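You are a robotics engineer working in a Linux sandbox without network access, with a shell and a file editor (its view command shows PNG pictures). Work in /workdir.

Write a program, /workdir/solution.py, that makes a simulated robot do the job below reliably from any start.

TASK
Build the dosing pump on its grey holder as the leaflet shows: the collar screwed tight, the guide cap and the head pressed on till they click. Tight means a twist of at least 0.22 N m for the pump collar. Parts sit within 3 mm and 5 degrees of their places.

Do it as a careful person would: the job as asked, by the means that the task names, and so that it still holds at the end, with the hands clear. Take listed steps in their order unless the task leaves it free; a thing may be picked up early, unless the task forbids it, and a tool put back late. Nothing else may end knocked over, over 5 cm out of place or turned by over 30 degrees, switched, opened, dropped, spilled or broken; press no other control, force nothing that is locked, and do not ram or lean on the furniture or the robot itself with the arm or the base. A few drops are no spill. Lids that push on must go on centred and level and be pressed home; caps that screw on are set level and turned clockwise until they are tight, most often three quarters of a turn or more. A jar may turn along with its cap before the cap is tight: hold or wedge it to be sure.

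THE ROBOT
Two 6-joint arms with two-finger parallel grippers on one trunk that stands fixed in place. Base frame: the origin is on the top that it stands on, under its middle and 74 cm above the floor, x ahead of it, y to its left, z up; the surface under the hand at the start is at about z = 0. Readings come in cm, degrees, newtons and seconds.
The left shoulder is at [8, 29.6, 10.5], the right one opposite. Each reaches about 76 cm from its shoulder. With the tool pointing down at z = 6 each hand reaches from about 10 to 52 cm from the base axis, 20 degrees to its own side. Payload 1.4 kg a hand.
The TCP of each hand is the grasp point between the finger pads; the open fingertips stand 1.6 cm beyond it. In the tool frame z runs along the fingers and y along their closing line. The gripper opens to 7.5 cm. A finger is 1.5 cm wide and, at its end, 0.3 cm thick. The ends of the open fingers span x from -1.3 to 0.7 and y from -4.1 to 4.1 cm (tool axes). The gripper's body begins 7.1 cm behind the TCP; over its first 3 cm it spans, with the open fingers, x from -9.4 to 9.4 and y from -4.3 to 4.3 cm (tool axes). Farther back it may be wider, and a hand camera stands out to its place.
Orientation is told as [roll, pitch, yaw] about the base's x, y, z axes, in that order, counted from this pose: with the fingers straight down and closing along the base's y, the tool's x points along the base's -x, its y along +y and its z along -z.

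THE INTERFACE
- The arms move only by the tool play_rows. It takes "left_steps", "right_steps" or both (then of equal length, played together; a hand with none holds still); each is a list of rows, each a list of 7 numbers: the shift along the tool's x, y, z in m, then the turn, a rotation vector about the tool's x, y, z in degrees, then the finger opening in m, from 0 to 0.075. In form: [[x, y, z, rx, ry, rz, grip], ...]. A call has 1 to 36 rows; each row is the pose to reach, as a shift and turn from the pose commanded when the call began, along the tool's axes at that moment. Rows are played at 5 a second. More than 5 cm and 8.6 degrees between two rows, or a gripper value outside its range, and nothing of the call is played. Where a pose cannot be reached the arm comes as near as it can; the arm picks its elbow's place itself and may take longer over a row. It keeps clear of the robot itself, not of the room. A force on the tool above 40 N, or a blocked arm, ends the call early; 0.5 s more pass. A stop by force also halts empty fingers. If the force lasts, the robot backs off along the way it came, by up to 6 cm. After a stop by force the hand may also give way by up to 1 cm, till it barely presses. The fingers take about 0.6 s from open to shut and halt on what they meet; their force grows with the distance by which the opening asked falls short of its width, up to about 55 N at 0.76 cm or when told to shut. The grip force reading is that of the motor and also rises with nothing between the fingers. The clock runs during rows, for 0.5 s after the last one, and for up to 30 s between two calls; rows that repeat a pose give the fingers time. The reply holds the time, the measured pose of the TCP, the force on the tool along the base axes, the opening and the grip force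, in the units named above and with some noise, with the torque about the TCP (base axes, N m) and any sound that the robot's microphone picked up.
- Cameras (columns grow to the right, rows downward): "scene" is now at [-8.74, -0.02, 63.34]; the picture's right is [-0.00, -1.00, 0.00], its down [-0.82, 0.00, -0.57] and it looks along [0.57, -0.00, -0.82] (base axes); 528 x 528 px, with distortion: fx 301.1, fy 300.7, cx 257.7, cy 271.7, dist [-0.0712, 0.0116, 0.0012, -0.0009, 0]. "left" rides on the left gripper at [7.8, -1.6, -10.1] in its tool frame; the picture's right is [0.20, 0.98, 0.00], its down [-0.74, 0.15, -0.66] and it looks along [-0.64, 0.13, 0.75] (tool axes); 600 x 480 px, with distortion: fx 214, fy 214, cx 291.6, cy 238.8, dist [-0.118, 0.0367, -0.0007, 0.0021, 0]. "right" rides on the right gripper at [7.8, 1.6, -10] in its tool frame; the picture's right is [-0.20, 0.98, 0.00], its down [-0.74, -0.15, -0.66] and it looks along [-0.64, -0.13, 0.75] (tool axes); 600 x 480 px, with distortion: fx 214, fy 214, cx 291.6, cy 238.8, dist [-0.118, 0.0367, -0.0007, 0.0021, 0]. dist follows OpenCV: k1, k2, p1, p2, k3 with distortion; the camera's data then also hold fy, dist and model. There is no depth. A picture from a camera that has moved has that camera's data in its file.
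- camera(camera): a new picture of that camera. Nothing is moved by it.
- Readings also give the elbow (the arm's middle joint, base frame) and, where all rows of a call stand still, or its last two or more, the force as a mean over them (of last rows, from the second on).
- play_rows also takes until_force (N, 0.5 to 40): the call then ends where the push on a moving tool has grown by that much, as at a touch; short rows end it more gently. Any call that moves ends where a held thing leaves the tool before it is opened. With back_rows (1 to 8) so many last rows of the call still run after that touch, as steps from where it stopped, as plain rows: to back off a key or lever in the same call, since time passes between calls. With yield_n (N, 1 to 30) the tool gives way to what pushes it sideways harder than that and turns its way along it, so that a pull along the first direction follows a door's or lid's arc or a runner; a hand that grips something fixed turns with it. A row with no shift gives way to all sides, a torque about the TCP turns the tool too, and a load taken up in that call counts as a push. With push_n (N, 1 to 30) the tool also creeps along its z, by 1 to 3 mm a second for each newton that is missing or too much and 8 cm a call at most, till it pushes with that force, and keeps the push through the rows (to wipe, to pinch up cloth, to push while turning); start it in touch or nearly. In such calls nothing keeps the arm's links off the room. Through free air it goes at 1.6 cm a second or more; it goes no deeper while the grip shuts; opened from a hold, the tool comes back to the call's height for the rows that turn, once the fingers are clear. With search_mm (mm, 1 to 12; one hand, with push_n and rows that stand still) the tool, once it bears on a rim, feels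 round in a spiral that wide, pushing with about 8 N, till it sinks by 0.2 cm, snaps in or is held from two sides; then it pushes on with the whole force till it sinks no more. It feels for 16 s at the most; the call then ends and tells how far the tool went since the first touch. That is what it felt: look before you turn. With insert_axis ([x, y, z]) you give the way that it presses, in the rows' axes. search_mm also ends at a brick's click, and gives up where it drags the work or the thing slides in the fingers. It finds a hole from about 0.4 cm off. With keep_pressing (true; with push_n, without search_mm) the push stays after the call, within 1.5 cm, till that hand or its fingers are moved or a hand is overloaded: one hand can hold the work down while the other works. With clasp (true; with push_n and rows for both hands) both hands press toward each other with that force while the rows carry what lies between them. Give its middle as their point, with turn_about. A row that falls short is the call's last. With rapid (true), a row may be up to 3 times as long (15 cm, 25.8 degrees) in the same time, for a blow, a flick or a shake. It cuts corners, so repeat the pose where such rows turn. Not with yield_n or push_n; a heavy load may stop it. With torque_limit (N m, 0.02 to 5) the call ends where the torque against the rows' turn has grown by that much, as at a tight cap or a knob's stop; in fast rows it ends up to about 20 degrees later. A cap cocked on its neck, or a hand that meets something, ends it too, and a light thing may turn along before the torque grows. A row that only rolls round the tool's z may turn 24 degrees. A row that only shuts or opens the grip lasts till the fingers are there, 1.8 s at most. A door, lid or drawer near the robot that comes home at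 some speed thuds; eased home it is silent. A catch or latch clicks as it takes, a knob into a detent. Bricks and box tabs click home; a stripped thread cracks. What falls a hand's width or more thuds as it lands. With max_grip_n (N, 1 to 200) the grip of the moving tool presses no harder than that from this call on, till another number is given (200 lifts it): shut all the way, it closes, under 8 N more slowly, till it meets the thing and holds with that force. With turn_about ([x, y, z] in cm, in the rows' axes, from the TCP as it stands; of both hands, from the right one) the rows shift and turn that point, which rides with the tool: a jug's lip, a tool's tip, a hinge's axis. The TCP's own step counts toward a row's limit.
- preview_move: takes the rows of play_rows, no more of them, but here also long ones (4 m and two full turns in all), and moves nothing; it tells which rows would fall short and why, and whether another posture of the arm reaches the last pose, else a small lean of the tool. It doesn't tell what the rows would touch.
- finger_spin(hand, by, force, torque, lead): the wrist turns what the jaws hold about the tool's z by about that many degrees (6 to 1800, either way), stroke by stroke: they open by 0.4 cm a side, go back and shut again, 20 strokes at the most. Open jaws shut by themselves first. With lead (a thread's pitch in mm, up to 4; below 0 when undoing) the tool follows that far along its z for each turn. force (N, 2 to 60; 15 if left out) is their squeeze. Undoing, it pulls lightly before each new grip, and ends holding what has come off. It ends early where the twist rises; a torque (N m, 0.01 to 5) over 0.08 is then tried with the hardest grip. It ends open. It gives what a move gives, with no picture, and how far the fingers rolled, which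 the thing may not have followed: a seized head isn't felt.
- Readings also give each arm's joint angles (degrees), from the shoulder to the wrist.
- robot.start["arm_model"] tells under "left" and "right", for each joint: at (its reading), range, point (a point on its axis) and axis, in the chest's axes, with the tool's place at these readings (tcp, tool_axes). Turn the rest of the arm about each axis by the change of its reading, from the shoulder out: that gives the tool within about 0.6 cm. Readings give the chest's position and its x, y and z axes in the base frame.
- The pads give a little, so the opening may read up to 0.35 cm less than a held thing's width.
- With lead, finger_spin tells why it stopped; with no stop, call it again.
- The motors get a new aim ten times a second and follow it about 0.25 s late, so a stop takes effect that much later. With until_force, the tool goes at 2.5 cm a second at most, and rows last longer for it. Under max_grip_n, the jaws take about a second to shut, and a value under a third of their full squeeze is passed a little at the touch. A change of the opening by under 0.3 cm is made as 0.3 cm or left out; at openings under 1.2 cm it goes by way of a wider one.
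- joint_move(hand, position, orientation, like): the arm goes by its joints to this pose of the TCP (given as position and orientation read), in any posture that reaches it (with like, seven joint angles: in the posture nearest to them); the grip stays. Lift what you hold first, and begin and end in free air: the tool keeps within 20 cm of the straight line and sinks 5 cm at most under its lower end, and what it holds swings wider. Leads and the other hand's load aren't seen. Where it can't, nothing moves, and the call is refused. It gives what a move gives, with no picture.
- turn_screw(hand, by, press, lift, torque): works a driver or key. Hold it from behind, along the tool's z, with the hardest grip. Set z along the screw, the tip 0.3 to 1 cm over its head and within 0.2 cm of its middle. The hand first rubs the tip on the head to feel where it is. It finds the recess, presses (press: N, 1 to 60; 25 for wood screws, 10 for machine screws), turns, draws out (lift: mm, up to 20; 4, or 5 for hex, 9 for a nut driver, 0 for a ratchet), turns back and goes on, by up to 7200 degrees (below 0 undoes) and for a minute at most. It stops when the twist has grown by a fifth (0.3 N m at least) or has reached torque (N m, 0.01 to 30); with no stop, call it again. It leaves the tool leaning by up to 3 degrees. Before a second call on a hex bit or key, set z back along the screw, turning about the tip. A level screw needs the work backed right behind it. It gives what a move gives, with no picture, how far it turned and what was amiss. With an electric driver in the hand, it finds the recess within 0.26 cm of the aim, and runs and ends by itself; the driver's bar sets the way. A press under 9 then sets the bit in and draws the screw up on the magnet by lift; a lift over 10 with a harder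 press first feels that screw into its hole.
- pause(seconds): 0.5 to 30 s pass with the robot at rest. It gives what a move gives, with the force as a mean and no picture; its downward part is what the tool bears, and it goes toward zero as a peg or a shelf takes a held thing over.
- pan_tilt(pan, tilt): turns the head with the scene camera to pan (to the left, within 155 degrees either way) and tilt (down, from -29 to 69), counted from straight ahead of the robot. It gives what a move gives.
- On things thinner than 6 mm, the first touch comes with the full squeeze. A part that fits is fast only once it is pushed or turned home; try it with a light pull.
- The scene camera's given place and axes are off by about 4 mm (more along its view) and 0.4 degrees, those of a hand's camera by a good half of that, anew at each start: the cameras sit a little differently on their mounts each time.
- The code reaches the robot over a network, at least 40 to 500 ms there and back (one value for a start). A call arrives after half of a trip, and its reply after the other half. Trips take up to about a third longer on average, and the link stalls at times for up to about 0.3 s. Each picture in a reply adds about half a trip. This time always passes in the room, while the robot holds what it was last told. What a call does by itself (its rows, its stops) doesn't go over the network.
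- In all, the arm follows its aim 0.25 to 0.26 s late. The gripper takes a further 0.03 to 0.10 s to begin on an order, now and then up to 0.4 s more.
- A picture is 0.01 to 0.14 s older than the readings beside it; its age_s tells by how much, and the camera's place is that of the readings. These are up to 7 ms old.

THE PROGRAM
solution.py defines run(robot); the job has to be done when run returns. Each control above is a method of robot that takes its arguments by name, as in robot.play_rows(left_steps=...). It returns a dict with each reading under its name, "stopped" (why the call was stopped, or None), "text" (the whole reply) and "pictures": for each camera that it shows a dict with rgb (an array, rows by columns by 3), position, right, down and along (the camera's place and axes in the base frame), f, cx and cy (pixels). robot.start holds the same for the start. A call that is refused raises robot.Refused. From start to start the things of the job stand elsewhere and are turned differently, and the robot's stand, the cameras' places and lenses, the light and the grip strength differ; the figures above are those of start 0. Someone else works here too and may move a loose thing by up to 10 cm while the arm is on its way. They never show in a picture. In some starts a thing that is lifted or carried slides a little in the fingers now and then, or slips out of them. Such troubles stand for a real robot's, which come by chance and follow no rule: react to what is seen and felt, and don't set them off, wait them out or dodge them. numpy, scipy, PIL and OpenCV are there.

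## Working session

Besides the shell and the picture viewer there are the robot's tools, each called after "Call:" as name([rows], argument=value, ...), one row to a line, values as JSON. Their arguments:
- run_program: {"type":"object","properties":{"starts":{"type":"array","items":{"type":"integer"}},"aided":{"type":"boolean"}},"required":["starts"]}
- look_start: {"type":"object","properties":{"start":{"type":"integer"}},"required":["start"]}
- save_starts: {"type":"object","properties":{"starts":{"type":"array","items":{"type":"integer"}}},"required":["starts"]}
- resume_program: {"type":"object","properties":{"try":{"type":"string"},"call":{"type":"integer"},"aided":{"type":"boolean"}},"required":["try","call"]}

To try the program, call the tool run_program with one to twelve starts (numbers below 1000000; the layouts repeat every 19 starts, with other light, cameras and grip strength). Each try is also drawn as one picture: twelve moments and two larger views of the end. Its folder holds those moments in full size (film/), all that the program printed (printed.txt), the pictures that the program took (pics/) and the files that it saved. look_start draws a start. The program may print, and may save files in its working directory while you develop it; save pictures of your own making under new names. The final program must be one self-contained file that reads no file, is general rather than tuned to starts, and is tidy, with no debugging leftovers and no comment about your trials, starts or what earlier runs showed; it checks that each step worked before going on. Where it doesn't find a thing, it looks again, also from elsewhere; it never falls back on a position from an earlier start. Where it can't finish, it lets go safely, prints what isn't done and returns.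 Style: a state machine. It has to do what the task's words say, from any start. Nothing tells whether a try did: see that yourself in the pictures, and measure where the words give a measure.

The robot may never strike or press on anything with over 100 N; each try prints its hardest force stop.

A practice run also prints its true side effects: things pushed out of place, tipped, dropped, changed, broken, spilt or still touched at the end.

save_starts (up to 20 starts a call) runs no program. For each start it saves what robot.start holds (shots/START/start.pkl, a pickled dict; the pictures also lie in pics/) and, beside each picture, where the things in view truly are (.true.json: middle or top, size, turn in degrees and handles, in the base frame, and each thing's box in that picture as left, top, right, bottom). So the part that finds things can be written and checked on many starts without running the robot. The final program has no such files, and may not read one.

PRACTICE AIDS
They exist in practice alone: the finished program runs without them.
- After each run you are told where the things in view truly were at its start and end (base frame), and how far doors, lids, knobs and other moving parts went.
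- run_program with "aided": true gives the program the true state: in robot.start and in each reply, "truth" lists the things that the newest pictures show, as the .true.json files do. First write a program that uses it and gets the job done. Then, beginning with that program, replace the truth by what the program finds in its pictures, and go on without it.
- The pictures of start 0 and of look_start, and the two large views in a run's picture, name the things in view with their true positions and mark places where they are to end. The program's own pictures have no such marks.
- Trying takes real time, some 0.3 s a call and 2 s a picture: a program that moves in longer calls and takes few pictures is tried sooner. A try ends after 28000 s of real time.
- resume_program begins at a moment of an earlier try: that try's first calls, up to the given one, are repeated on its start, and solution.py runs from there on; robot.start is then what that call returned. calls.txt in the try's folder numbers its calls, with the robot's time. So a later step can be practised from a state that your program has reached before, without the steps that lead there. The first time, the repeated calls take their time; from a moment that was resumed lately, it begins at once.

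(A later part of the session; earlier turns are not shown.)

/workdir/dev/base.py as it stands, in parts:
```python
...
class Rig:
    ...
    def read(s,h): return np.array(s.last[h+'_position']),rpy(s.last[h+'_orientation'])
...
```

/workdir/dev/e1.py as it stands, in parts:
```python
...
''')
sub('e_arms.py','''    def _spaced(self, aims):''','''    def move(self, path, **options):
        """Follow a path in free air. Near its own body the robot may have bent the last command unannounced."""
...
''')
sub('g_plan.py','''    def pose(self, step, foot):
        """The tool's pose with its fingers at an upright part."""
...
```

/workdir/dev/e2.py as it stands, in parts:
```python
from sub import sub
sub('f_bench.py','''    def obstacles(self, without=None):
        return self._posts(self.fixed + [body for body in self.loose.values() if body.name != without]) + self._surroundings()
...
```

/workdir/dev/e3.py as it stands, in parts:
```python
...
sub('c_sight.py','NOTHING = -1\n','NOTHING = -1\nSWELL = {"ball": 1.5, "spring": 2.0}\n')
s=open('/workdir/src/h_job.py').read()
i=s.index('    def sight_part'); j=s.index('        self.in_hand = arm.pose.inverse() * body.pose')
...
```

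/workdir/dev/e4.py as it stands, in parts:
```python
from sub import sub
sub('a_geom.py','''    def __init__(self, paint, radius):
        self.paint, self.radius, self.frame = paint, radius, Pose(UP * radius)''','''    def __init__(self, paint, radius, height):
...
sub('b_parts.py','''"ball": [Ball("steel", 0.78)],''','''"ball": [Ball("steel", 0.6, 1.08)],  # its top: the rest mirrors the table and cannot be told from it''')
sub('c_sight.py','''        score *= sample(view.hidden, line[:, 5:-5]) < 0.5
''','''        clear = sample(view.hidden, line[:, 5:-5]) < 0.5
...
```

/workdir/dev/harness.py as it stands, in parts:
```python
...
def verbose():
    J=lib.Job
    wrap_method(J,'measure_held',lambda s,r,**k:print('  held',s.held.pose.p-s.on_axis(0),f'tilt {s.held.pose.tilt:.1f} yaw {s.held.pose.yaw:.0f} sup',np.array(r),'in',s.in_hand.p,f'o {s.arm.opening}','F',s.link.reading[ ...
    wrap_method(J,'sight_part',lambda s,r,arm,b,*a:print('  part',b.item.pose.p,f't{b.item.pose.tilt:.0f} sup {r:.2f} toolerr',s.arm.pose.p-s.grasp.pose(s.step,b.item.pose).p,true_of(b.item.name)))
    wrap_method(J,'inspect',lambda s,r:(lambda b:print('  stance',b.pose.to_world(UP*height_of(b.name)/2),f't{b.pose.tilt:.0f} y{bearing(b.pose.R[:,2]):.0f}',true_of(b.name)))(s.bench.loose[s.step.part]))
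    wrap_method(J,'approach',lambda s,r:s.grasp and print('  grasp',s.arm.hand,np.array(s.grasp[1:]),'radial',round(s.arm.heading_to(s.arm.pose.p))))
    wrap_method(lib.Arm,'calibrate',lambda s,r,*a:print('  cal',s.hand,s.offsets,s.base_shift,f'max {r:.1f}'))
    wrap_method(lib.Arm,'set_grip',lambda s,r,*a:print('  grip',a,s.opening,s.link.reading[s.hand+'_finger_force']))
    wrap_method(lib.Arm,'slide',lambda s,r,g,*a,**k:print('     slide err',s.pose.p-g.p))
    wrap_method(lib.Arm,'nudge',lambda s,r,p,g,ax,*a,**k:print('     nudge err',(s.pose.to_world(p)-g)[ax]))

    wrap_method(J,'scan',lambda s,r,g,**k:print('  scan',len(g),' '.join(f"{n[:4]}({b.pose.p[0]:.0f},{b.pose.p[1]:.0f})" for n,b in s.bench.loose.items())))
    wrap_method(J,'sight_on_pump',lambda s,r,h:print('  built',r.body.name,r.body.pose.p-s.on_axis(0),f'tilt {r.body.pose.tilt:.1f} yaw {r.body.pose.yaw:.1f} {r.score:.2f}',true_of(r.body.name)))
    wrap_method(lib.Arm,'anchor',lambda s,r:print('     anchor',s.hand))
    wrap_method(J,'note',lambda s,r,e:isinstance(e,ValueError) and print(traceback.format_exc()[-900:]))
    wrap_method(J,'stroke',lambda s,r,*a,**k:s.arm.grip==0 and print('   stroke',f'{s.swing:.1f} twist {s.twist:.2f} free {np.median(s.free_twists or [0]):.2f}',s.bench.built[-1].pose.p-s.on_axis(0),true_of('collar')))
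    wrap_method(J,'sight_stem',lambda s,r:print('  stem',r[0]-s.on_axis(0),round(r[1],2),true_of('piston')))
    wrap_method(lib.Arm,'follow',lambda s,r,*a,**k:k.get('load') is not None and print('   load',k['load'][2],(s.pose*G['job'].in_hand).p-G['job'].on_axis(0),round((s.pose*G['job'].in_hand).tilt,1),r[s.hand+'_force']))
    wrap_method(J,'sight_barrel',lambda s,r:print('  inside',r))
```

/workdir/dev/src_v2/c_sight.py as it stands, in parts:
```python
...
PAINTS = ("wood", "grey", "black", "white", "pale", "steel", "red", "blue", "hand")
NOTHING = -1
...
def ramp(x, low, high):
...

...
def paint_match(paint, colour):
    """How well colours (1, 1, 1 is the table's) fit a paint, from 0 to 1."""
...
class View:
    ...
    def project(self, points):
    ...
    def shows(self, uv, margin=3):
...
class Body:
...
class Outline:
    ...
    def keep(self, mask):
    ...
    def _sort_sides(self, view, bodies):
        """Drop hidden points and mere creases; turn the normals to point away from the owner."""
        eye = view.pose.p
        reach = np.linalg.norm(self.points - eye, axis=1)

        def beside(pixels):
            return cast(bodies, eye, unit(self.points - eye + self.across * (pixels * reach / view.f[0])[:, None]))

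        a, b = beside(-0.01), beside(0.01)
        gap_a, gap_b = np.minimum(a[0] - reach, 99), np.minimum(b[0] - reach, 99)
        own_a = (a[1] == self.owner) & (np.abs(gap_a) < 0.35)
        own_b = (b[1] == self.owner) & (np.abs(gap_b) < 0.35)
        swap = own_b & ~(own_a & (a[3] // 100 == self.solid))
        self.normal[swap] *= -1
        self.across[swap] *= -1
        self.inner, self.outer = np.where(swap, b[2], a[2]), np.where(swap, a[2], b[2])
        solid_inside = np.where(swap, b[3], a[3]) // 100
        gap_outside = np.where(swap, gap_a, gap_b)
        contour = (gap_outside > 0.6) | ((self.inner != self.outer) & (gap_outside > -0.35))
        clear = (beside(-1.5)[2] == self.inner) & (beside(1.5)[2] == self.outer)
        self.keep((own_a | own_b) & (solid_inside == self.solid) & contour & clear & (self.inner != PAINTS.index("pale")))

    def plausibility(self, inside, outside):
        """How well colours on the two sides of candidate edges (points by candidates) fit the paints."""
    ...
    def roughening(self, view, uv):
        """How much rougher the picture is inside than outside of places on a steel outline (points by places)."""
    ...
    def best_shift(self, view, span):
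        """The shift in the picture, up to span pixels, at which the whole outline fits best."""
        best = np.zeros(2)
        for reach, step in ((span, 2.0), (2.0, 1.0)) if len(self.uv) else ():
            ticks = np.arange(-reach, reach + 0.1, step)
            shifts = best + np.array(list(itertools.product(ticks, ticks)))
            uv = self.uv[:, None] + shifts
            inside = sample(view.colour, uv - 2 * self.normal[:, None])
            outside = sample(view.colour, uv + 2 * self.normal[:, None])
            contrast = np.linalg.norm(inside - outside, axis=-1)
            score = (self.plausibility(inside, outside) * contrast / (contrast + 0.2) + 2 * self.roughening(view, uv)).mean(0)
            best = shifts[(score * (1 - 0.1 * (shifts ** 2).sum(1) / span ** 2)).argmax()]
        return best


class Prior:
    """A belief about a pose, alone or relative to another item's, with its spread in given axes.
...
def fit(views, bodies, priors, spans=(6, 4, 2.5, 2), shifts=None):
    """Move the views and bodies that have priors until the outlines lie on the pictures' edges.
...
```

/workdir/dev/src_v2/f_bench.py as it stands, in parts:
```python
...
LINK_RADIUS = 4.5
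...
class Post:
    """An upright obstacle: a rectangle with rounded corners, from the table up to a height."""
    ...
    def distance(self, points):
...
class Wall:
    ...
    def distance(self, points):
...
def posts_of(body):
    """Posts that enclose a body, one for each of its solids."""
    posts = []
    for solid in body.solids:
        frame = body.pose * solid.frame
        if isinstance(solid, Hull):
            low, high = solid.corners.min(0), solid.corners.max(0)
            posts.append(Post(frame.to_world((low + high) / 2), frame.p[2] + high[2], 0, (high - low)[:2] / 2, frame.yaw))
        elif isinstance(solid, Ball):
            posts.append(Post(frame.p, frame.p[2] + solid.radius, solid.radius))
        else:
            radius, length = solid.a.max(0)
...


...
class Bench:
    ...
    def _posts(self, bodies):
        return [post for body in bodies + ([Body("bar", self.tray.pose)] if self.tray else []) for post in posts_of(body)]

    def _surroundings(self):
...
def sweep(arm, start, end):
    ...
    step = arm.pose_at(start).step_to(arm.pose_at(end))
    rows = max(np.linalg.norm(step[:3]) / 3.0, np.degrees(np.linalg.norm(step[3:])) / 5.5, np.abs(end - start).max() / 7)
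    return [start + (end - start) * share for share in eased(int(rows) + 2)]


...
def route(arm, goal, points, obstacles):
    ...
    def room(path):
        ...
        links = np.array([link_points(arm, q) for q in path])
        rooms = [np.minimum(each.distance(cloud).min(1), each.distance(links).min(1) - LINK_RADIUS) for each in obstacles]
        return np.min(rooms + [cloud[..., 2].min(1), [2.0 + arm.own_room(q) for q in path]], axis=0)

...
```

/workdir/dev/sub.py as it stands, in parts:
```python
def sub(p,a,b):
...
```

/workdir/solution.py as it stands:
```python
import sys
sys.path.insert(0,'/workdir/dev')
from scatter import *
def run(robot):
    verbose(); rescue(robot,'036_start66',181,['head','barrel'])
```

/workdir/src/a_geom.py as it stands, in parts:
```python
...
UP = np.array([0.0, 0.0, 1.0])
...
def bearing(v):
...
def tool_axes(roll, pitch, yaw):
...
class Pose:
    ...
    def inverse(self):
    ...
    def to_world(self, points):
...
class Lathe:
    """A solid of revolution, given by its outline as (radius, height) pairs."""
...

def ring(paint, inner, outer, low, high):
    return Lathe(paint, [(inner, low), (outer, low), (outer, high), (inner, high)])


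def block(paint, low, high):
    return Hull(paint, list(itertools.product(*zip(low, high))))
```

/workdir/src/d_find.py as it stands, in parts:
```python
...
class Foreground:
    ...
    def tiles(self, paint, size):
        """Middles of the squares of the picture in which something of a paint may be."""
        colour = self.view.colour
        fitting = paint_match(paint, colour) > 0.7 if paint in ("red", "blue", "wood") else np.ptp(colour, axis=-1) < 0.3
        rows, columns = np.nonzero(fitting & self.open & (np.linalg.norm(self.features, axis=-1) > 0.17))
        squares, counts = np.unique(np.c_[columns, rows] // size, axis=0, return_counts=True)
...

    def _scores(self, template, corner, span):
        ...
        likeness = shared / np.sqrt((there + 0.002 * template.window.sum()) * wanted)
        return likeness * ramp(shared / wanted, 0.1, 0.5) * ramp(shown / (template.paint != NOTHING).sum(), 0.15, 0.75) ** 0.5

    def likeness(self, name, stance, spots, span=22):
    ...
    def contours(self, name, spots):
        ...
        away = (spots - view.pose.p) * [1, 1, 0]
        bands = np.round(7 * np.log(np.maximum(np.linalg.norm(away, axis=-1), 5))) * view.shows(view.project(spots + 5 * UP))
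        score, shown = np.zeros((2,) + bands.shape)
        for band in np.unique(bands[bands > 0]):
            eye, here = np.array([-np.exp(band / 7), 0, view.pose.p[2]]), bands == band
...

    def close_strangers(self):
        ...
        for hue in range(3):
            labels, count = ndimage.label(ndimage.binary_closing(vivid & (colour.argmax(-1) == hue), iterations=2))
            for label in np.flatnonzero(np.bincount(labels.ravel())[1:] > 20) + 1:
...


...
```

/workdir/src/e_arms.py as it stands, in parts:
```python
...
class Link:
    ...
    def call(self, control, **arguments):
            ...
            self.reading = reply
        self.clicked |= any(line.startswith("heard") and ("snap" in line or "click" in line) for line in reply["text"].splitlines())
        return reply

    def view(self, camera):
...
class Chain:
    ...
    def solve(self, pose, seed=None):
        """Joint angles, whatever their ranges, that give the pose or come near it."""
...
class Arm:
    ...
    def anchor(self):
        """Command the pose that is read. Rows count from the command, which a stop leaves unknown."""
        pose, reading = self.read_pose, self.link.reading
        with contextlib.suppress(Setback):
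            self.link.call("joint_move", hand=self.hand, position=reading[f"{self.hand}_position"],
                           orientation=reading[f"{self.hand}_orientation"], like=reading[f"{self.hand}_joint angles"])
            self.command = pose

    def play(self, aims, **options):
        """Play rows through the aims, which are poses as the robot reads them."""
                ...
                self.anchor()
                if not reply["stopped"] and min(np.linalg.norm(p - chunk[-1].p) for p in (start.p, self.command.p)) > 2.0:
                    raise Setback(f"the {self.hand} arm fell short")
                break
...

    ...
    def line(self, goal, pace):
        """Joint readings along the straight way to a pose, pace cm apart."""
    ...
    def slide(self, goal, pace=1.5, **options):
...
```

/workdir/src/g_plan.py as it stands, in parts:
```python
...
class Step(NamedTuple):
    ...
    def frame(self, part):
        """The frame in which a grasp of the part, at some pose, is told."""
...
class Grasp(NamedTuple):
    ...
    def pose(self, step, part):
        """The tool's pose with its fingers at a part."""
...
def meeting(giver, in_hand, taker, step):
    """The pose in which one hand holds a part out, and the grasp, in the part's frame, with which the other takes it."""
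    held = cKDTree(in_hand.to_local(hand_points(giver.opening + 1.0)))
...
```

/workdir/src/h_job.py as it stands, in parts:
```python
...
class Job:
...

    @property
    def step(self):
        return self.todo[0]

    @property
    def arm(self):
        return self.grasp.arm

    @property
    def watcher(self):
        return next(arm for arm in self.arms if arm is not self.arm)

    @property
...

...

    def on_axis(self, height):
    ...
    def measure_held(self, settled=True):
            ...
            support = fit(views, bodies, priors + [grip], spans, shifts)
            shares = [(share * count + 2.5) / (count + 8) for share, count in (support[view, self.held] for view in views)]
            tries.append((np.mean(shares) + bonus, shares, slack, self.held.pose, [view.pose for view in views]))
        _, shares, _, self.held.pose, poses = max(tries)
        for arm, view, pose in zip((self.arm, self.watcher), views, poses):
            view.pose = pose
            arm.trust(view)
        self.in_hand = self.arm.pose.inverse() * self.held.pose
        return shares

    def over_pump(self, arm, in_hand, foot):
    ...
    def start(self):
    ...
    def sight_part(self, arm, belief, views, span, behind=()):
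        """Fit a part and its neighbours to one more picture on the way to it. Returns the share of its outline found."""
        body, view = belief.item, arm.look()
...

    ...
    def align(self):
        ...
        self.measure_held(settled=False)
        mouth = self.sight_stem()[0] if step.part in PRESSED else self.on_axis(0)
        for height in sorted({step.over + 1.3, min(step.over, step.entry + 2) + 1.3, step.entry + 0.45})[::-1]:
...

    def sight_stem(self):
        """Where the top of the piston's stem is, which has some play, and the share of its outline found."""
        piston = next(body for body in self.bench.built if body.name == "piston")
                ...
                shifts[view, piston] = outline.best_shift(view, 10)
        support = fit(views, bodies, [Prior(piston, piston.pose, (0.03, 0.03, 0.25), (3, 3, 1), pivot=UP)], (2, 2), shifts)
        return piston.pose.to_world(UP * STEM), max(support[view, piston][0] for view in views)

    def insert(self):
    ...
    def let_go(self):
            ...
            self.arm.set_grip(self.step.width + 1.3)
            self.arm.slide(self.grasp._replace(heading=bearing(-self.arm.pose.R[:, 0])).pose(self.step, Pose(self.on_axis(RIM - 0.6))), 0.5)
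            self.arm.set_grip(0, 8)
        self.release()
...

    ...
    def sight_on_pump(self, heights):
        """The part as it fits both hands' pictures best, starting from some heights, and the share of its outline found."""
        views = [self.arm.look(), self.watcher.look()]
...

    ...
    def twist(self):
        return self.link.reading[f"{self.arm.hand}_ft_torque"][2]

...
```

```bash
cd /workdir/dev; grep -n 'ring(' ../src/*.py | grep -v bearing | grep -v spring; cat > /tmp/x.py <<'E'
from sub import sub
sub('a_geom.py','''def ring(paint, inner, outer, low, high):
    return Lathe(paint, [(inner, low), (outer, low), (outer, high), (inner, high)])


''','')
sub('c_sight.py','''        self.keep((own_a | own_b) & (solid_inside == self.solid) & contour & clear & (self.inner != PAINTS.index("pale")))
''','''        distinct = self.inner != PAINTS.index("pale")
        self.keep((own_a | own_b) & (solid_inside == self.solid) & contour & clear & distinct)
''')
sub('c_sight.py','''            score = (self.plausibility(inside, outside) * contrast / (contrast + 0.2) + 2 * self.roughening(view, uv)).mean(0)
            best = shifts[(score * (1''','''            score = self.plausibility(inside, outside) * contrast / (contrast + 0.2) + 2 * self.roughening(view, uv)
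            best = shifts[(score.mean(0) * (1''')
sub('d_find.py','''        colour = self.view.colour
        fitting = paint_match(paint, colour) > 0.7 if paint in ("red", "blue", "wood") else np.ptp(colour, axis=-1) < 0.3
''','''        colour, vivid = self.view.colour, paint in ("red", "blue", "wood")
        fitting = paint_match(paint, colour) > 0.7 if vivid else np.ptp(colour, axis=-1) < 0.3
''')
sub('d_find.py','''        return likeness * ramp(shared / wanted, 0.1, 0.5) * ramp(shown / (template.paint != NOTHING).sum(), 0.15, 0.75) ** 0.5
''','''        uncovered = ramp(shown / (template.paint != NOTHING).sum(), 0.15, 0.75)
        return likeness * ramp(shared / wanted, 0.1, 0.5) * uncovered ** 0.5
''')
sub('d_find.py','''        bands = np.round(7 * np.log(np.maximum(np.linalg.norm(away, axis=-1), 5))) * view.shows(view.project(spots + 5 * UP))
''','''        bands = np.round(7 * np.log(np.maximum(np.linalg.norm(away, axis=-1), 5)))
        bands *= view.shows(view.project(spots + 5 * UP))
''')
sub('d_find.py','labels, count = ndimage.label','labels, _ = ndimage.label')
sub('e_arms.py','''        self.clicked |= any(line.startswith("heard") and ("snap" in line or "click" in line) for line in reply["text"].splitlines())
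''','''        heard = " ".join(line for line in reply["text"].splitlines() if line.startswith("heard"))
        self.clicked |= "snap" in heard or "click" in heard
''')
sub('e_arms.py','''    @property
    def read_pose(self):
        return Pose(self.link.reading[f"{self.hand}_position"], tool_axes(*self.link.reading[f"{self.hand}_orientation"]))

    @property
    def opening(self):
        return self.link.reading[f"{self.hand}_opening"]

    @property
    def q(self):
        return self.chain.solve(self.read_pose, np.array(self.link.reading[f"{self.hand}_joint angles"])[self.chain.used])
''','''    def read(self, name):
        return self.link.reading[f"{self.hand}_{name}"]

    @property
    def read_pose(self):
        return Pose(self.read("position"), tool_axes(*self.read("orientation")))

    @property
    def opening(self):
        return self.read("opening")

    @property
    def q(self):
        return self.chain.solve(self.read_pose, np.array(self.read("joint angles"))[self.chain.used])
''')
sub('e_arms.py','''        pose, reading = self.read_pose, self.link.reading
        with contextlib.suppress(Setback):
            self.link.call("joint_move", hand=self.hand, position=reading[f"{self.hand}_position"],
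                           orientation=reading[f"{self.hand}_orientation"], like=reading[f"{self.hand}_joint angles"])
''','''        pose = self.read_pose
        with contextlib.suppress(Setback):
            self.link.call("joint_move", hand=self.hand, position=self.read("position"),
                           orientation=self.read("orientation"), like=self.read("joint angles"))
''')
sub('e_arms.py','''                if not reply["stopped"] and min(np.linalg.norm(p - chunk[-1].p) for p in (start.p, self.command.p)) > 2.0:
''','''                short = min(np.linalg.norm(pose.p - chunk[-1].p) for pose in (start, self.command))
                if short > 2.0 and not reply["stopped"]:
''')
sub('h_job.py','''self.link.reading[f"{self.arm.hand}_ft_torque"][2]''','''self.arm.read("ft_torque")[2]''')
sub('f_bench.py','''            posts.append(Post(frame.to_world((low + high) / 2), frame.p[2] + high[2], 0, (high - low)[:2] / 2, frame.yaw))
''','''            centre, half = frame.to_world((low + high) / 2), (high - low)[:2] / 2
            posts.append(Post(centre, frame.p[2] + high[2], 0, half, frame.yaw))
''')
sub('f_bench.py','''        return [post for body in bodies + ([Body("bar", self.tray.pose)] if self.tray else []) for post in posts_of(body)]
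''','''        bar = [Body("bar", self.tray.pose)] if self.tray else []
        return [post for body in bodies + bar for post in posts_of(body)]
''')
sub('f_bench.py','''    rows = max(np.linalg.norm(step[:3]) / 3.0, np.degrees(np.linalg.norm(step[3:])) / 5.5, np.abs(end - start).max() / 7)
''','''    shift, angle = np.linalg.norm(step[:3]), np.degrees(np.linalg.norm(step[3:]))
    rows = max(shift / 3.0, angle / 5.5, np.abs(end - start).max() / 7)
''')
sub('f_bench.py','''        rooms = [np.minimum(each.distance(cloud).min(1), each.distance(links).min(1) - LINK_RADIUS) for each in obstacles]
''','''        rooms = [np.minimum(obstacle.distance(cloud).min(1), obstacle.distance(links).min(1) - LINK_RADIUS)
                 for obstacle in obstacles]
''')
sub('g_plan.py','''"""The pose in which one hand holds a part out, and the grasp, in the part's frame, with which the other takes it."""''','''"""The pose in which one hand holds a part out, and the other hand's grasp, in the part's frame."""''')
sub('h_job.py','''            shares = [(share * count + 2.5) / (count + 8) for share, count in (support[view, self.held] for view in views)]
            tries.append((np.mean(shares) + bonus, shares, slack, self.held.pose, [view.pose for view in views]))
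        _, shares, _, self.held.pose, poses = max(tries)
''','''            share, count = np.transpose([support[view, self.held] for view in views])
            merit = np.mean((share * count + 2.5) / (count + 8)) + bonus
            tries.append((merit, slack, self.held.pose, [view.pose for view in views]))
        _, _, self.held.pose, poses = max(tries)
''')
sub('h_job.py','''        self.in_hand = self.arm.pose.inverse() * self.held.pose
        return shares
''','''        self.in_hand = self.arm.pose.inverse() * self.held.pose
''')
sub('h_job.py','''"""Fit a part and its neighbours to one more picture on the way to it. Returns the share of its outline found."""''','''"""Fit a part and its neighbours to one more picture. Returns the share of its outline found."""''')
sub('h_job.py','''        support = fit(views, bodies, [Prior(piston, piston.pose, (0.03, 0.03, 0.25), (3, 3, 1), pivot=UP)], (2, 2), shifts)
        return piston.pose.to_world(UP * STEM), max(support[view, piston][0] for view in views)
''','''        fit(views, bodies, [Prior(piston, piston.pose, (0.03, 0.03, 0.25), (3, 3, 1), pivot=UP)], (2, 2), shifts)
        return piston.pose.to_world(UP * STEM)
''')
sub('h_job.py','''"""Where the top of the piston's stem is, which has some play, and the share of its outline found."""''','''"""Where the top of the piston's stem is, which has some play."""''')
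sub('h_job.py','self.sight_stem()[0]','self.sight_stem()')
sub('h_job.py','''            self.arm.slide(self.grasp._replace(heading=bearing(-self.arm.pose.R[:, 0])).pose(self.step, Pose(self.on_axis(RIM - 0.6))), 0.5)
''','''            grasp = self.grasp._replace(heading=bearing(-self.arm.pose.R[:, 0]))
            self.arm.slide(grasp.pose(self.step, Pose(self.on_axis(RIM - 0.6))), 0.5)
''')
sub('h_job.py','''"""The part as it fits both hands' pictures best, starting from some heights, and the share of its outline found."""''','''"""The part as it best fits both hands' pictures, from some heights, with the share of its outline found."""''')
E
PYTHONPATH=. python /tmp/x.py; python unused.py;  awk 'length>120{print FILENAME":"FNR": "$0}' ../src/*.py
sed -i "s/ yaw {s.held.pose.yaw:.0f} sup',np.array(r),'in'/ yaw {s.held.pose.yaw:.0f} sup',np.array([v[0] for k,v in G.get('sup',{}).items() if k[1] is s.held]),'in'/; s/print('  stem',r\[0\]-s.on_axis(0),round(r\[1\],2),/print('  stem',r-s.on_axis(0),/" harness.py; grep -n "stem\|sup'," harness.py | cut -c1-220; cat rep.py; grep -n 'def \|^class ' ../src/e_arms.py | wc -l
```

```text
../src/a_geom.py:223:def ring(paint, inner, outer, low, high):
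unused ['_']
undefined []
edges {'spacing'}
65:    wrap_method(J,'measure_held',lambda s,r,**k:print('  held',s.held.pose.p-s.on_axis(0),f'tilt {s.held.pose.tilt:.1f} yaw {s.held.pose.yaw:.0f} sup',np.array([v[0] for k,v in G.get('sup',{}).items() if k[1] is s.hel
79:    wrap_method(J,'sight_stem',lambda s,r:print('  stem',r-s.on_axis(0),true_of('piston')))
import re,sys,glob,collections
"""compact per-part report of runs"""
for d in sorted(sum((glob.glob(f'/workdir/runs/{a}*') for a in sys.argv[1].split(',')),[])):
    rows=collections.OrderedDict(); part=state=None
    for l in open(d+'/out.txt'):
        m=re.match(r'== (\d+) t=\S+ cpu=\S+ (\w+)_(\w*)',l)
        if m: state,part=m.group(2),m.group(3); r=rows.setdefault(part,dict(n=m.group(1),sup=[],held=[],x=[])); continue
        if l.startswith('  part'): r['sup'].append(re.search(r'sup (\S+)',l).group(1)[2:])
        elif l.startswith('  grasp'): m=re.match(r'  grasp (\w)\w+ \[\s*(\S+)\s+(\S+).*radial (\S+)',l); r['x'].append(f'{m.group(1)}{float(m.group(2))-float(m.group(4)):.0f}/{float(m.group(3)):.0f}')
        elif l.startswith('  held'):
            m=re.match(r'  held \[(.*?)\] tilt (\S+) yaw (\S+) sup \[(.*?)\].* o (\S+)',l); p=[float(x) for x in m.group(1).split()]; t=re.search(r'tilt (\d+) z \[(\S+),',l)
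            r['held'].append((p,m.group(2),'/'.join(f'{float(x)*100:.0f}' for x in m.group(4).split()),m.group(5),t and t.groups()))
        elif l.startswith('  built'): r['x'].append(re.sub(r'\s+',' ',re.sub(r'true \[.*?\]|yaw \S+|tilt |\[|\]','',l.split(part)[1])).strip())
        elif l.startswith('     anchor'): r['a']=r.get('a',0)+1
        elif l.startswith('   load'): r['load']=l.split()[1]
        elif l.startswith('   stroke'): r['tw']=' '.join(l.split()[2:6])
        elif (l[0] not in ' =' or l.startswith('   [')) and 'torque g' not in l: r['x'].append(l.strip()[:70] if 'heard' not in l else l[l.index('heard')+6:][:12])
    print(d.split('/')[-1])
    for part,r in rows.items():
        if not r['held'] and not r['x'] or len(sys.argv)>2 and part not in sys.argv[2:]: continue
        h=r['held']; e=h[-1] if h else None
        print(f" {r['n']:>3} {part[:4]} {min(r['sup'] or ['-'])} o{h[0][3]} {len(h)}x {h[0][2]}>{e[2]} d{(e[0][0]**2+e[0][1]**2)**.5:.2f} z{e[0][2]:.2f} t{e[1]} T{e[4] and '/'.join(e[4])}" if h else f" {r['n']} {part}",f"a{r.get('a',0)}",r.get('load',''),r.get('tw',''),'|'.join(r['x'][:6]))
45
```

```bash
cd /workdir; cp dev/stub.py solution.py; cat solution.py; rm -rf dev/src_v3; cp -r src dev/src_v3; df -h /workdir | tail -1; du -sh runs
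```

```text
import sys
sys.path.insert(0,'/workdir/dev')
from harness import *
def run(robot):
    verbose(); drive(robot,quiet=True)
/dev/vda        252G   20G   62G  24% /
18G	runs
```

Call:
run_program(starts=[80,81,82,83,84,85,86,87], aided=true)

```text
start 80: the program ran to its end; ended at 975 s after 537 calls; force stops 0; side effects: none; picture: runs/040_start80/film.png
truly, at the start (base frame, cm): gasket middle [38.7, 12.5, 1.9], turned -90.0 degrees; pump barrel middle [21.9, 5.8, 4.2], turned -36.0 degrees; valve ball middle [42.7, 17.9, 0.8], turned 176.0 degrees; ball cage middle [49.9, 21.1, 0.9], turned 158.0 degrees; pump spring middle [23.1, -0.9, 1.5], turned 117.0 degrees; piston middle [47.1, 3.7, 3.8], turned 70.0 degrees; pump collar middle [36.8, -25.5, 1.1], turned 90.0 degrees; guide cap middle [47.3, -26.0, 1.0], turned 104.0 degrees; pump head middle [37.9, -13.9, 1.5], turned 24.0 degrees; blue dish soap bottle middle [41.0, 35.0, 6.9], turned -83.0 degrees; green screw cap middle [30.5, 36.0, 1.8], turned -90.0 degrees; blue nozzle middle [27.5, 42.0, 0.9], turned -90.0 degrees; yellow nozzle middle [28.5, 48.0, 0.9], turned -90.0 degrees; leaflet middle [62.0, -5.0, 13.3], turned -91.0 degrees; green dust cover middle [27.5, 55.0, 1.3], turned -90.0 degrees; leaflet middle [61.9, 59.0, 13.3], turned -90.0 degrees
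truly, at the end (base frame, cm): piston middle [33.0, 0.0, 11.6], turned 54.0 degrees; pump collar middle [33.0, 0.0, 7.9], turned 119.0 degrees; guide cap middle [33.0, 0.1, 10.3], turned 146.0 degrees; pump head middle [33.1, -2.5, 15.4], turned -89.0 degrees; green screw cap middle [30.5, 36.0, 1.8], turned -90.0 degrees; blue nozzle middle [27.5, 42.0, 0.9], turned -90.0 degrees; blue dish soap bottle middle [41.0, 35.0, 6.9], turned -83.0 degrees; yellow nozzle middle [28.5, 48.0, 0.9], turned -90.0 degrees
cage: it is not where it was seen
END
finish_

start 81: the program ran to its end; ended at 849 s after 486 calls; force stops 0; side effects: none; picture: runs/040_start81/film.png
truly, at the start (base frame, cm): gasket middle [38.7, 12.5, 1.9], turned -90.0 degrees; pump barrel middle [26.8, 21.7, 4.2], turned -51.0 degrees; valve ball middle [45.0, 1.1, 0.8], turned 69.0 degrees; ball cage middle [19.0, 10.2, 0.9], turned -63.0 degrees; pump spring middle [32.0, -11.8, 1.5], turned 49.0 degrees; piston middle [23.4, -26.9, 3.8], turned -7.0 degrees; pump collar middle [21.7, -9.5, 1.1], turned 117.0 degrees; guide cap middle [42.0, -10.7, 1.0], turned 45.0 degrees; pump head middle [44.1, -29.7, 1.5], turned 120.0 degrees; blue dish soap bottle middle [41.0, 35.0, 6.9], turned -83.0 degrees; green screw cap middle [30.5, 36.0, 1.8], turned -90.0 degrees; blue nozzle middle [27.5, 42.0, 0.9], turned -90.0 degrees; yellow nozzle middle [28.5, 48.0, 0.9], turned -90.0 degrees; leaflet middle [60.7, -0.7, 13.3], turned -92.0 degrees; green dust cover middle [27.5, 55.0, 1.3], turned -90.0 degrees; leaflet middle [61.9, 59.0, 13.3], turned -90.0 degrees
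truly, at the end (base frame, cm): piston middle [33.0, -0.1, 11.6], turned 77.0 degrees; pump collar middle [33.0, 0.0, 7.9], turned 128.0 degrees; guide cap middle [33.0, 0.0, 10.3], turned 64.0 degrees; pump head middle [33.0, -2.5, 15.4], turned -90.0 degrees; green screw cap middle [30.5, 36.0, 1.8], turned -90.0 degrees; blue nozzle middle [27.5, 42.0, 0.9], turned -90.0 degrees; blue dish soap bottle middle [41.0, 35.0, 6.9], turned -83.0 degrees; yellow nozzle middle [28.5, 48.0, 0.9], turned -90.0 degrees
collar: it is not where it was seen
END
finish_

start 82: the program ran to its end; ended at 995 s after 493 calls; force stops 0; side effects: none; picture: runs/040_start82/film.png
truly, at the start (base frame, cm): gasket middle [38.7, 7.5, 1.9], turned -90.0 degrees; pump barrel middle [35.6, 14.5, 4.2], turned -21.0 degrees; valve ball middle [27.6, 20.2, 0.8], turned 78.0 degrees; ball cage middle [21.0, 3.8, 0.9], turned -30.0 degrees; pump spring middle [34.1, -26.8, 1.5], turned 9.0 degrees; piston middle [32.4, -34.1, 3.8], turned 134.0 degrees; pump collar middle [23.8, -20.2, 1.1], turned 114.0 degrees; guide cap middle [42.9, -19.3, 1.0], turned -37.0 degrees; pump head middle [15.5, -15.7, 1.5], turned -84.0 degrees; blue dish soap bottle middle [40.8, 29.9, 6.9], turned -83.0 degrees; green screw cap middle [30.5, 31.0, 1.8], turned -90.0 degrees; blue nozzle middle [27.5, 37.0, 0.9], turned -90.0 degrees; yellow nozzle middle [28.5, 43.0, 0.9], turned -90.0 degrees; green dust cover middle [27.5, 50.0, 1.3], turned -90.0 degrees; leaflet middle [61.8, -7.1, 13.3], turned -88.0 degrees; leaflet middle [61.9, 54.0, 13.3], turned -90.0 degrees
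truly, at the end (base frame, cm): pump barrel middle [33.0, -5.1, 6.0], turned -46.0 degrees; piston middle [33.1, -5.1, 11.6], turned -176.0 degrees; pump collar middle [33.0, -5.0, 7.9], turned 161.0 degrees; guide cap middle [33.0, -5.1, 10.3], turned -10.0 degrees; pump head middle [33.1, -7.6, 15.4], turned -89.0 degrees; blue nozzle middle [27.5, 37.0, 0.9], turned -90.0 degrees; green screw cap middle [30.5, 31.0, 1.8], turned -90.0 degrees; yellow nozzle middle [28.5, 43.0, 0.9], turned -90.0 degrees; blue dish soap bottle middle [40.8, 29.9, 6.9], turned -83.0 degrees; green dust cover middle [27.5, 50.0, 1.3], turned -90.0 degrees
head: it is not where it was seen
END
finish_

start 83: the program ran to its end; ended at 803 s after 510 calls; force stops 0; side effects: none; picture: runs/040_start83/film.png
truly, at the start (base frame, cm): gasket middle [34.1, 7.5, 1.9], turned -89.0 degrees; pump barrel middle [10.6, -1.0, 4.2], turned 103.0 degrees; valve ball middle [27.7, 23.5, 0.8], turned -18.0 degrees; ball cage middle [31.9, 17.0, 0.9], turned 91.0 degrees; pump spring middle [34.8, -26.7, 1.5], turned -138.0 degrees; piston middle [42.0, 13.3, 3.8], turned -19.0 degrees; pump collar middle [14.9, -11.0, 1.1], turned 7.0 degrees; guide cap middle [23.3, -17.5, 1.0], turned 148.0 degrees; pump head middle [39.4, -11.4, 1.5], turned 170.0 degrees; blue dish soap bottle middle [36.0, 30.0, 6.9], turned -83.0 degrees; green screw cap middle [25.5, 31.0, 1.8], turned -90.0 degrees; blue nozzle middle [22.5, 37.0, 0.9], turned -90.0 degrees; yellow nozzle middle [23.5, 43.0, 0.9], turned -90.0 degrees; leaflet middle [56.9, -9.0, 13.3], turned -90.0 degrees; green dust cover middle [22.5, 50.0, 1.3], turned -90.0 degrees; leaflet middle [56.9, 54.0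, 13.3], turned -90.0 degrees
truly, at the end (base frame, cm): pump barrel middle [28.0, -5.0, 6.0], turned 67.0 degrees; piston middle [28.1, -5.0, 11.6], turned -49.0 degrees; pump collar middle [28.0, -5.0, 7.9], turned 28.0 degrees; guide cap middle [28.0, -5.0, 10.3], turned 163.0 degrees; pump head middle [28.1, -7.4, 15.4], turned -90.0 degrees; blue dish soap bottle middle [36.0, 30.0, 6.9], turned -83.0 degrees; blue nozzle middle [22.5, 37.0, 0.9], turned -90.0 degrees; green screw cap middle [25.5, 31.0, 1.8], turned -90.0 degrees; yellow nozzle middle [23.5, 43.0, 0.9], turned -90.0 degrees; green dust cover middle [22.5, 50.0, 1.3], turned -90.0 degrees; leaflet middle [56.9, 54.0, 13.3], turned -90.0 degrees; green dish soap bottle middle [37.0, 70.0, 6.9], turned -99.0 degrees; leaflet middle [56.9, -9.0, 13.3], turned -90.0 degrees
END
finish_

start 84: the program ran to its end; ended at 919 s after 480 calls; force stops 0; side effects: none; picture: runs/040_start84/film.png
truly, at the start (base frame, cm): gasket middle [38.7, 11.9, 1.9], turned -91.0 degrees; pump barrel middle [17.4, 14.9, 4.2], turned 72.0 degrees; valve ball middle [46.0, 4.7, 0.8], turned 101.0 degrees; ball cage middle [48.5, 21.5, 0.9], turned 106.0 degrees; pump spring middle [29.9, -19.9, 1.5], turned 120.0 degrees; piston middle [23.5, 1.7, 3.8], turned -130.0 degrees; pump collar middle [24.2, -12.4, 1.1], turned 83.0 degrees; guide cap middle [40.8, -10.2, 1.0], turned -66.0 degrees; pump head middle [38.8, -32.7, 1.5], turned -6.0 degrees; green screw cap middle [30.5, 36.0, 1.8], turned -90.0 degrees; blue dish soap bottle middle [41.0, 35.0, 6.9], turned -83.0 degrees; blue nozzle middle [27.5, 42.0, 0.9], turned -90.0 degrees; yellow nozzle middle [28.5, 48.0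, 0.9], turned -90.0 degrees; green dust cover middle [27.5, 55.0, 1.3], turned -90.0 degrees; leaflet middle [60.8, -9.3, 13.3], turned -92.0 degrees; leaflet middle [61.9, 59.0, 13.3], turned -90.0 degrees
truly, at the end (base frame, cm): piston middle [33.1, 0.0, 11.6], turned -124.0 degrees; pump collar middle [33.0, 0.0, 7.9], turned 79.0 degrees; guide cap middle [33.0, 0.0, 10.3], turned -47.0 degrees; pump head middle [33.1, -2.6, 15.4], turned -90.0 degrees; green screw cap middle [30.5, 36.0, 1.8], turned -90.0 degrees; blue nozzle middle [27.5, 42.0, 0.9], turned -90.0 degrees; blue dish soap bottle middle [41.0, 35.0, 6.9], turned -83.0 degrees; yellow nozzle middle [28.5, 48.0, 0.9], turned -90.0 degrees
END
finish_

start 85: the program ran to its end; ended at 831 s after 501 calls; force stops 0; side effects: none; picture: runs/040_start85/film.png
truly, at the start (base frame, cm): gasket middle [38.7, 12.5, 1.9], turned -90.0 degrees; pump barrel middle [21.6, 13.2, 4.2], turned -176.0 degrees; valve ball middle [44.1, -5.4, 0.8], turned 142.0 degrees; ball cage middle [43.0, 4.5, 0.9], turned -42.0 degrees; pump spring middle [40.3, -29.9, 1.5], turned -4.0 degrees; piston middle [40.3, -22.3, 3.8], turned -175.0 degrees; pump collar middle [24.1, -16.9, 1.1], turned -51.0 degrees; guide cap middle [21.4, -2.4, 1.0], turned -19.0 degrees; pump head middle [37.9, -6.7, 1.5], turned 66.0 degrees; green screw cap middle [30.5, 36.0, 1.8], turned -90.0 degrees; blue dish soap bottle middle [41.0, 35.0, 6.9], turned -83.0 degrees; blue nozzle middle [27.5, 42.0, 0.9], turned -90.0 degrees; yellow nozzle middle [28.5, 48.0, 0.9], turned -90.0 degrees; green dust cover middle [27.5, 55.0, 1.3], turned -90.0 degrees; leaflet middle [62.7, 5.8, 13.3],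 turned -89.0 degrees; leaflet middle [61.9, 59.0, 13.3], turned -90.0 degrees
truly, at the end (base frame, cm): piston middle [33.1, 0.0, 11.6], turned -140.0 degrees; pump collar middle [33.0, 0.0, 7.9], turned -46.0 degrees; guide cap middle [33.1, 0.0, 10.3], turned -31.0 degrees; pump head middle [33.1, -2.5, 15.4], turned -90.0 degrees; green screw cap middle [30.5, 36.0, 1.8], turned -90.0 degrees; blue nozzle middle [27.5, 42.0, 0.9], turned -90.0 degrees; blue dish soap bottle middle [41.0, 35.0, 6.9], turned -83.0 degrees; yellow nozzle middle [28.5, 48.0, 0.9], turned -90.0 degrees; green dust cover middle [27.5, 55.0, 1.3], turned -90.0 degrees
cage: it is not where it was seen
END
finish_

start 86: the program ran to its end; ended at 785 s after 495 calls; force stops 0; side effects: none; picture: runs/040_start86/film.png
truly, at the start (base frame, cm): gasket middle [38.0, 13.2, 1.9], turned -85.0 degrees; pump barrel middle [47.0, 7.6, 4.2], turned 153.0 degrees; valve ball middle [47.0, 27.9, 0.8], turned -73.0 degrees; ball cage middle [35.2, 24.2, 0.9], turned 60.0 degrees; pump spring middle [17.6, -19.2, 1.5], turned 71.0 degrees; piston middle [43.8, -4.1, 3.8], turned 133.0 degrees; pump collar middle [32.7, -13.4, 1.1], turned -142.0 degrees; guide cap middle [23.6, 5.1, 1.0], turned 174.0 degrees; pump head middle [43.7, -22.2, 1.5], turned 162.0 degrees; blue dish soap bottle middle [41.0, 35.0, 6.9], turned -83.0 degrees; green screw cap middle [30.5, 36.0, 1.8], turned -90.0 degrees; blue nozzle middle [27.5, 42.0, 0.9], turned -90.0 degrees; yellow nozzle middle [28.5, 48.0, 0.9], turned -90.0 degrees; leaflet middle [62.1, -5.6, 13.3], turned -89.0 degrees; green dust cover middle [27.5, 55.0, 1.3], turned -90.0 degrees; leaflet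 middle [61.9, 59.0, 13.3], turned -90.0 degrees
truly, at the end (base frame, cm): piston middle [33.0, 0.1, 11.6], turned 121.0 degrees; pump collar middle [33.0, 0.0, 7.9], turned -132.0 degrees; guide cap middle [33.0, 0.1, 10.3], turned -180.0 degrees; pump head middle [33.0, -2.4, 15.4], turned -90.0 degrees; green screw cap middle [30.5, 36.0, 1.8], turned -90.0 degrees; blue nozzle middle [27.5, 42.0, 0.9], turned -90.0 degrees; blue dish soap bottle middle [41.0, 35.0, 6.9], turned -83.0 degrees; yellow nozzle middle [28.5, 48.0, 0.9], turned -90.0 degrees
END
finish_

start 87: the program ran to its end; ended at 1006 s after 478 calls; force stops 0; side effects: none; picture: runs/040_start87/film.png
truly, at the start (base frame, cm): gasket middle [38.8, 7.5, 1.9], turned -94.0 degrees; pump barrel middle [23.5, 6.8, 4.2], turned -108.0 degrees; valve ball middle [45.1, -8.8, 0.8], turned 13.0 degrees; ball cage middle [33.6, 19.7, 0.9], turned -133.0 degrees; pump spring middle [47.7, 12.0, 1.5], turned -63.0 degrees; piston middle [27.3, 17.5, 3.8], turned 70.0 degrees; pump collar middle [31.2, -17.7, 1.1], turned -8.0 degrees; guide cap middle [22.5, -25.8, 1.0], turned -58.0 degrees; pump head middle [46.1, -26.1, 1.5], turned 82.0 degrees; blue dish soap bottle middle [40.9, 30.0, 6.9], turned -82.0 degrees; green screw cap middle [30.5, 31.0, 1.8], turned -90.0 degrees; blue nozzle middle [27.5, 37.0, 0.9], turned -90.0 degrees; yellow nozzle middle [28.5, 43.0, 0.9], turned -90.0 degrees; green dust cover middle [27.5, 50.0, 1.3], turned -90.0 degrees; leaflet middle [62.7, -10.1, 13.3], turned -90.0 degrees; leaflet middle [61.9, 54.0, 13.3], turned -90.0 degrees
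truly, at the end (base frame, cm): pump barrel middle [33.0, -5.1, 6.0], turned -107.0 degrees; piston middle [33.0, -5.1, 11.6], turned 47.0 degrees; pump collar middle [33.0, -5.0, 7.9], turned 1.0 degrees; guide cap middle [33.0, -5.1, 10.3], turned 17.0 degrees; pump head middle [33.1, -7.6, 15.4], turned -90.0 degrees; blue nozzle middle [27.5, 37.0, 0.9], turned -90.0 degrees; green screw cap middle [30.5, 31.0, 1.8], turned -90.0 degrees; yellow nozzle middle [28.5, 43.0, 0.9], turned -90.0 degrees; blue dish soap bottle middle [40.9, 30.0, 6.9], turned -82.0 degrees; green dust cover middle [27.5, 50.0, 1.3], turned -90.0 degrees
END
finish_
```

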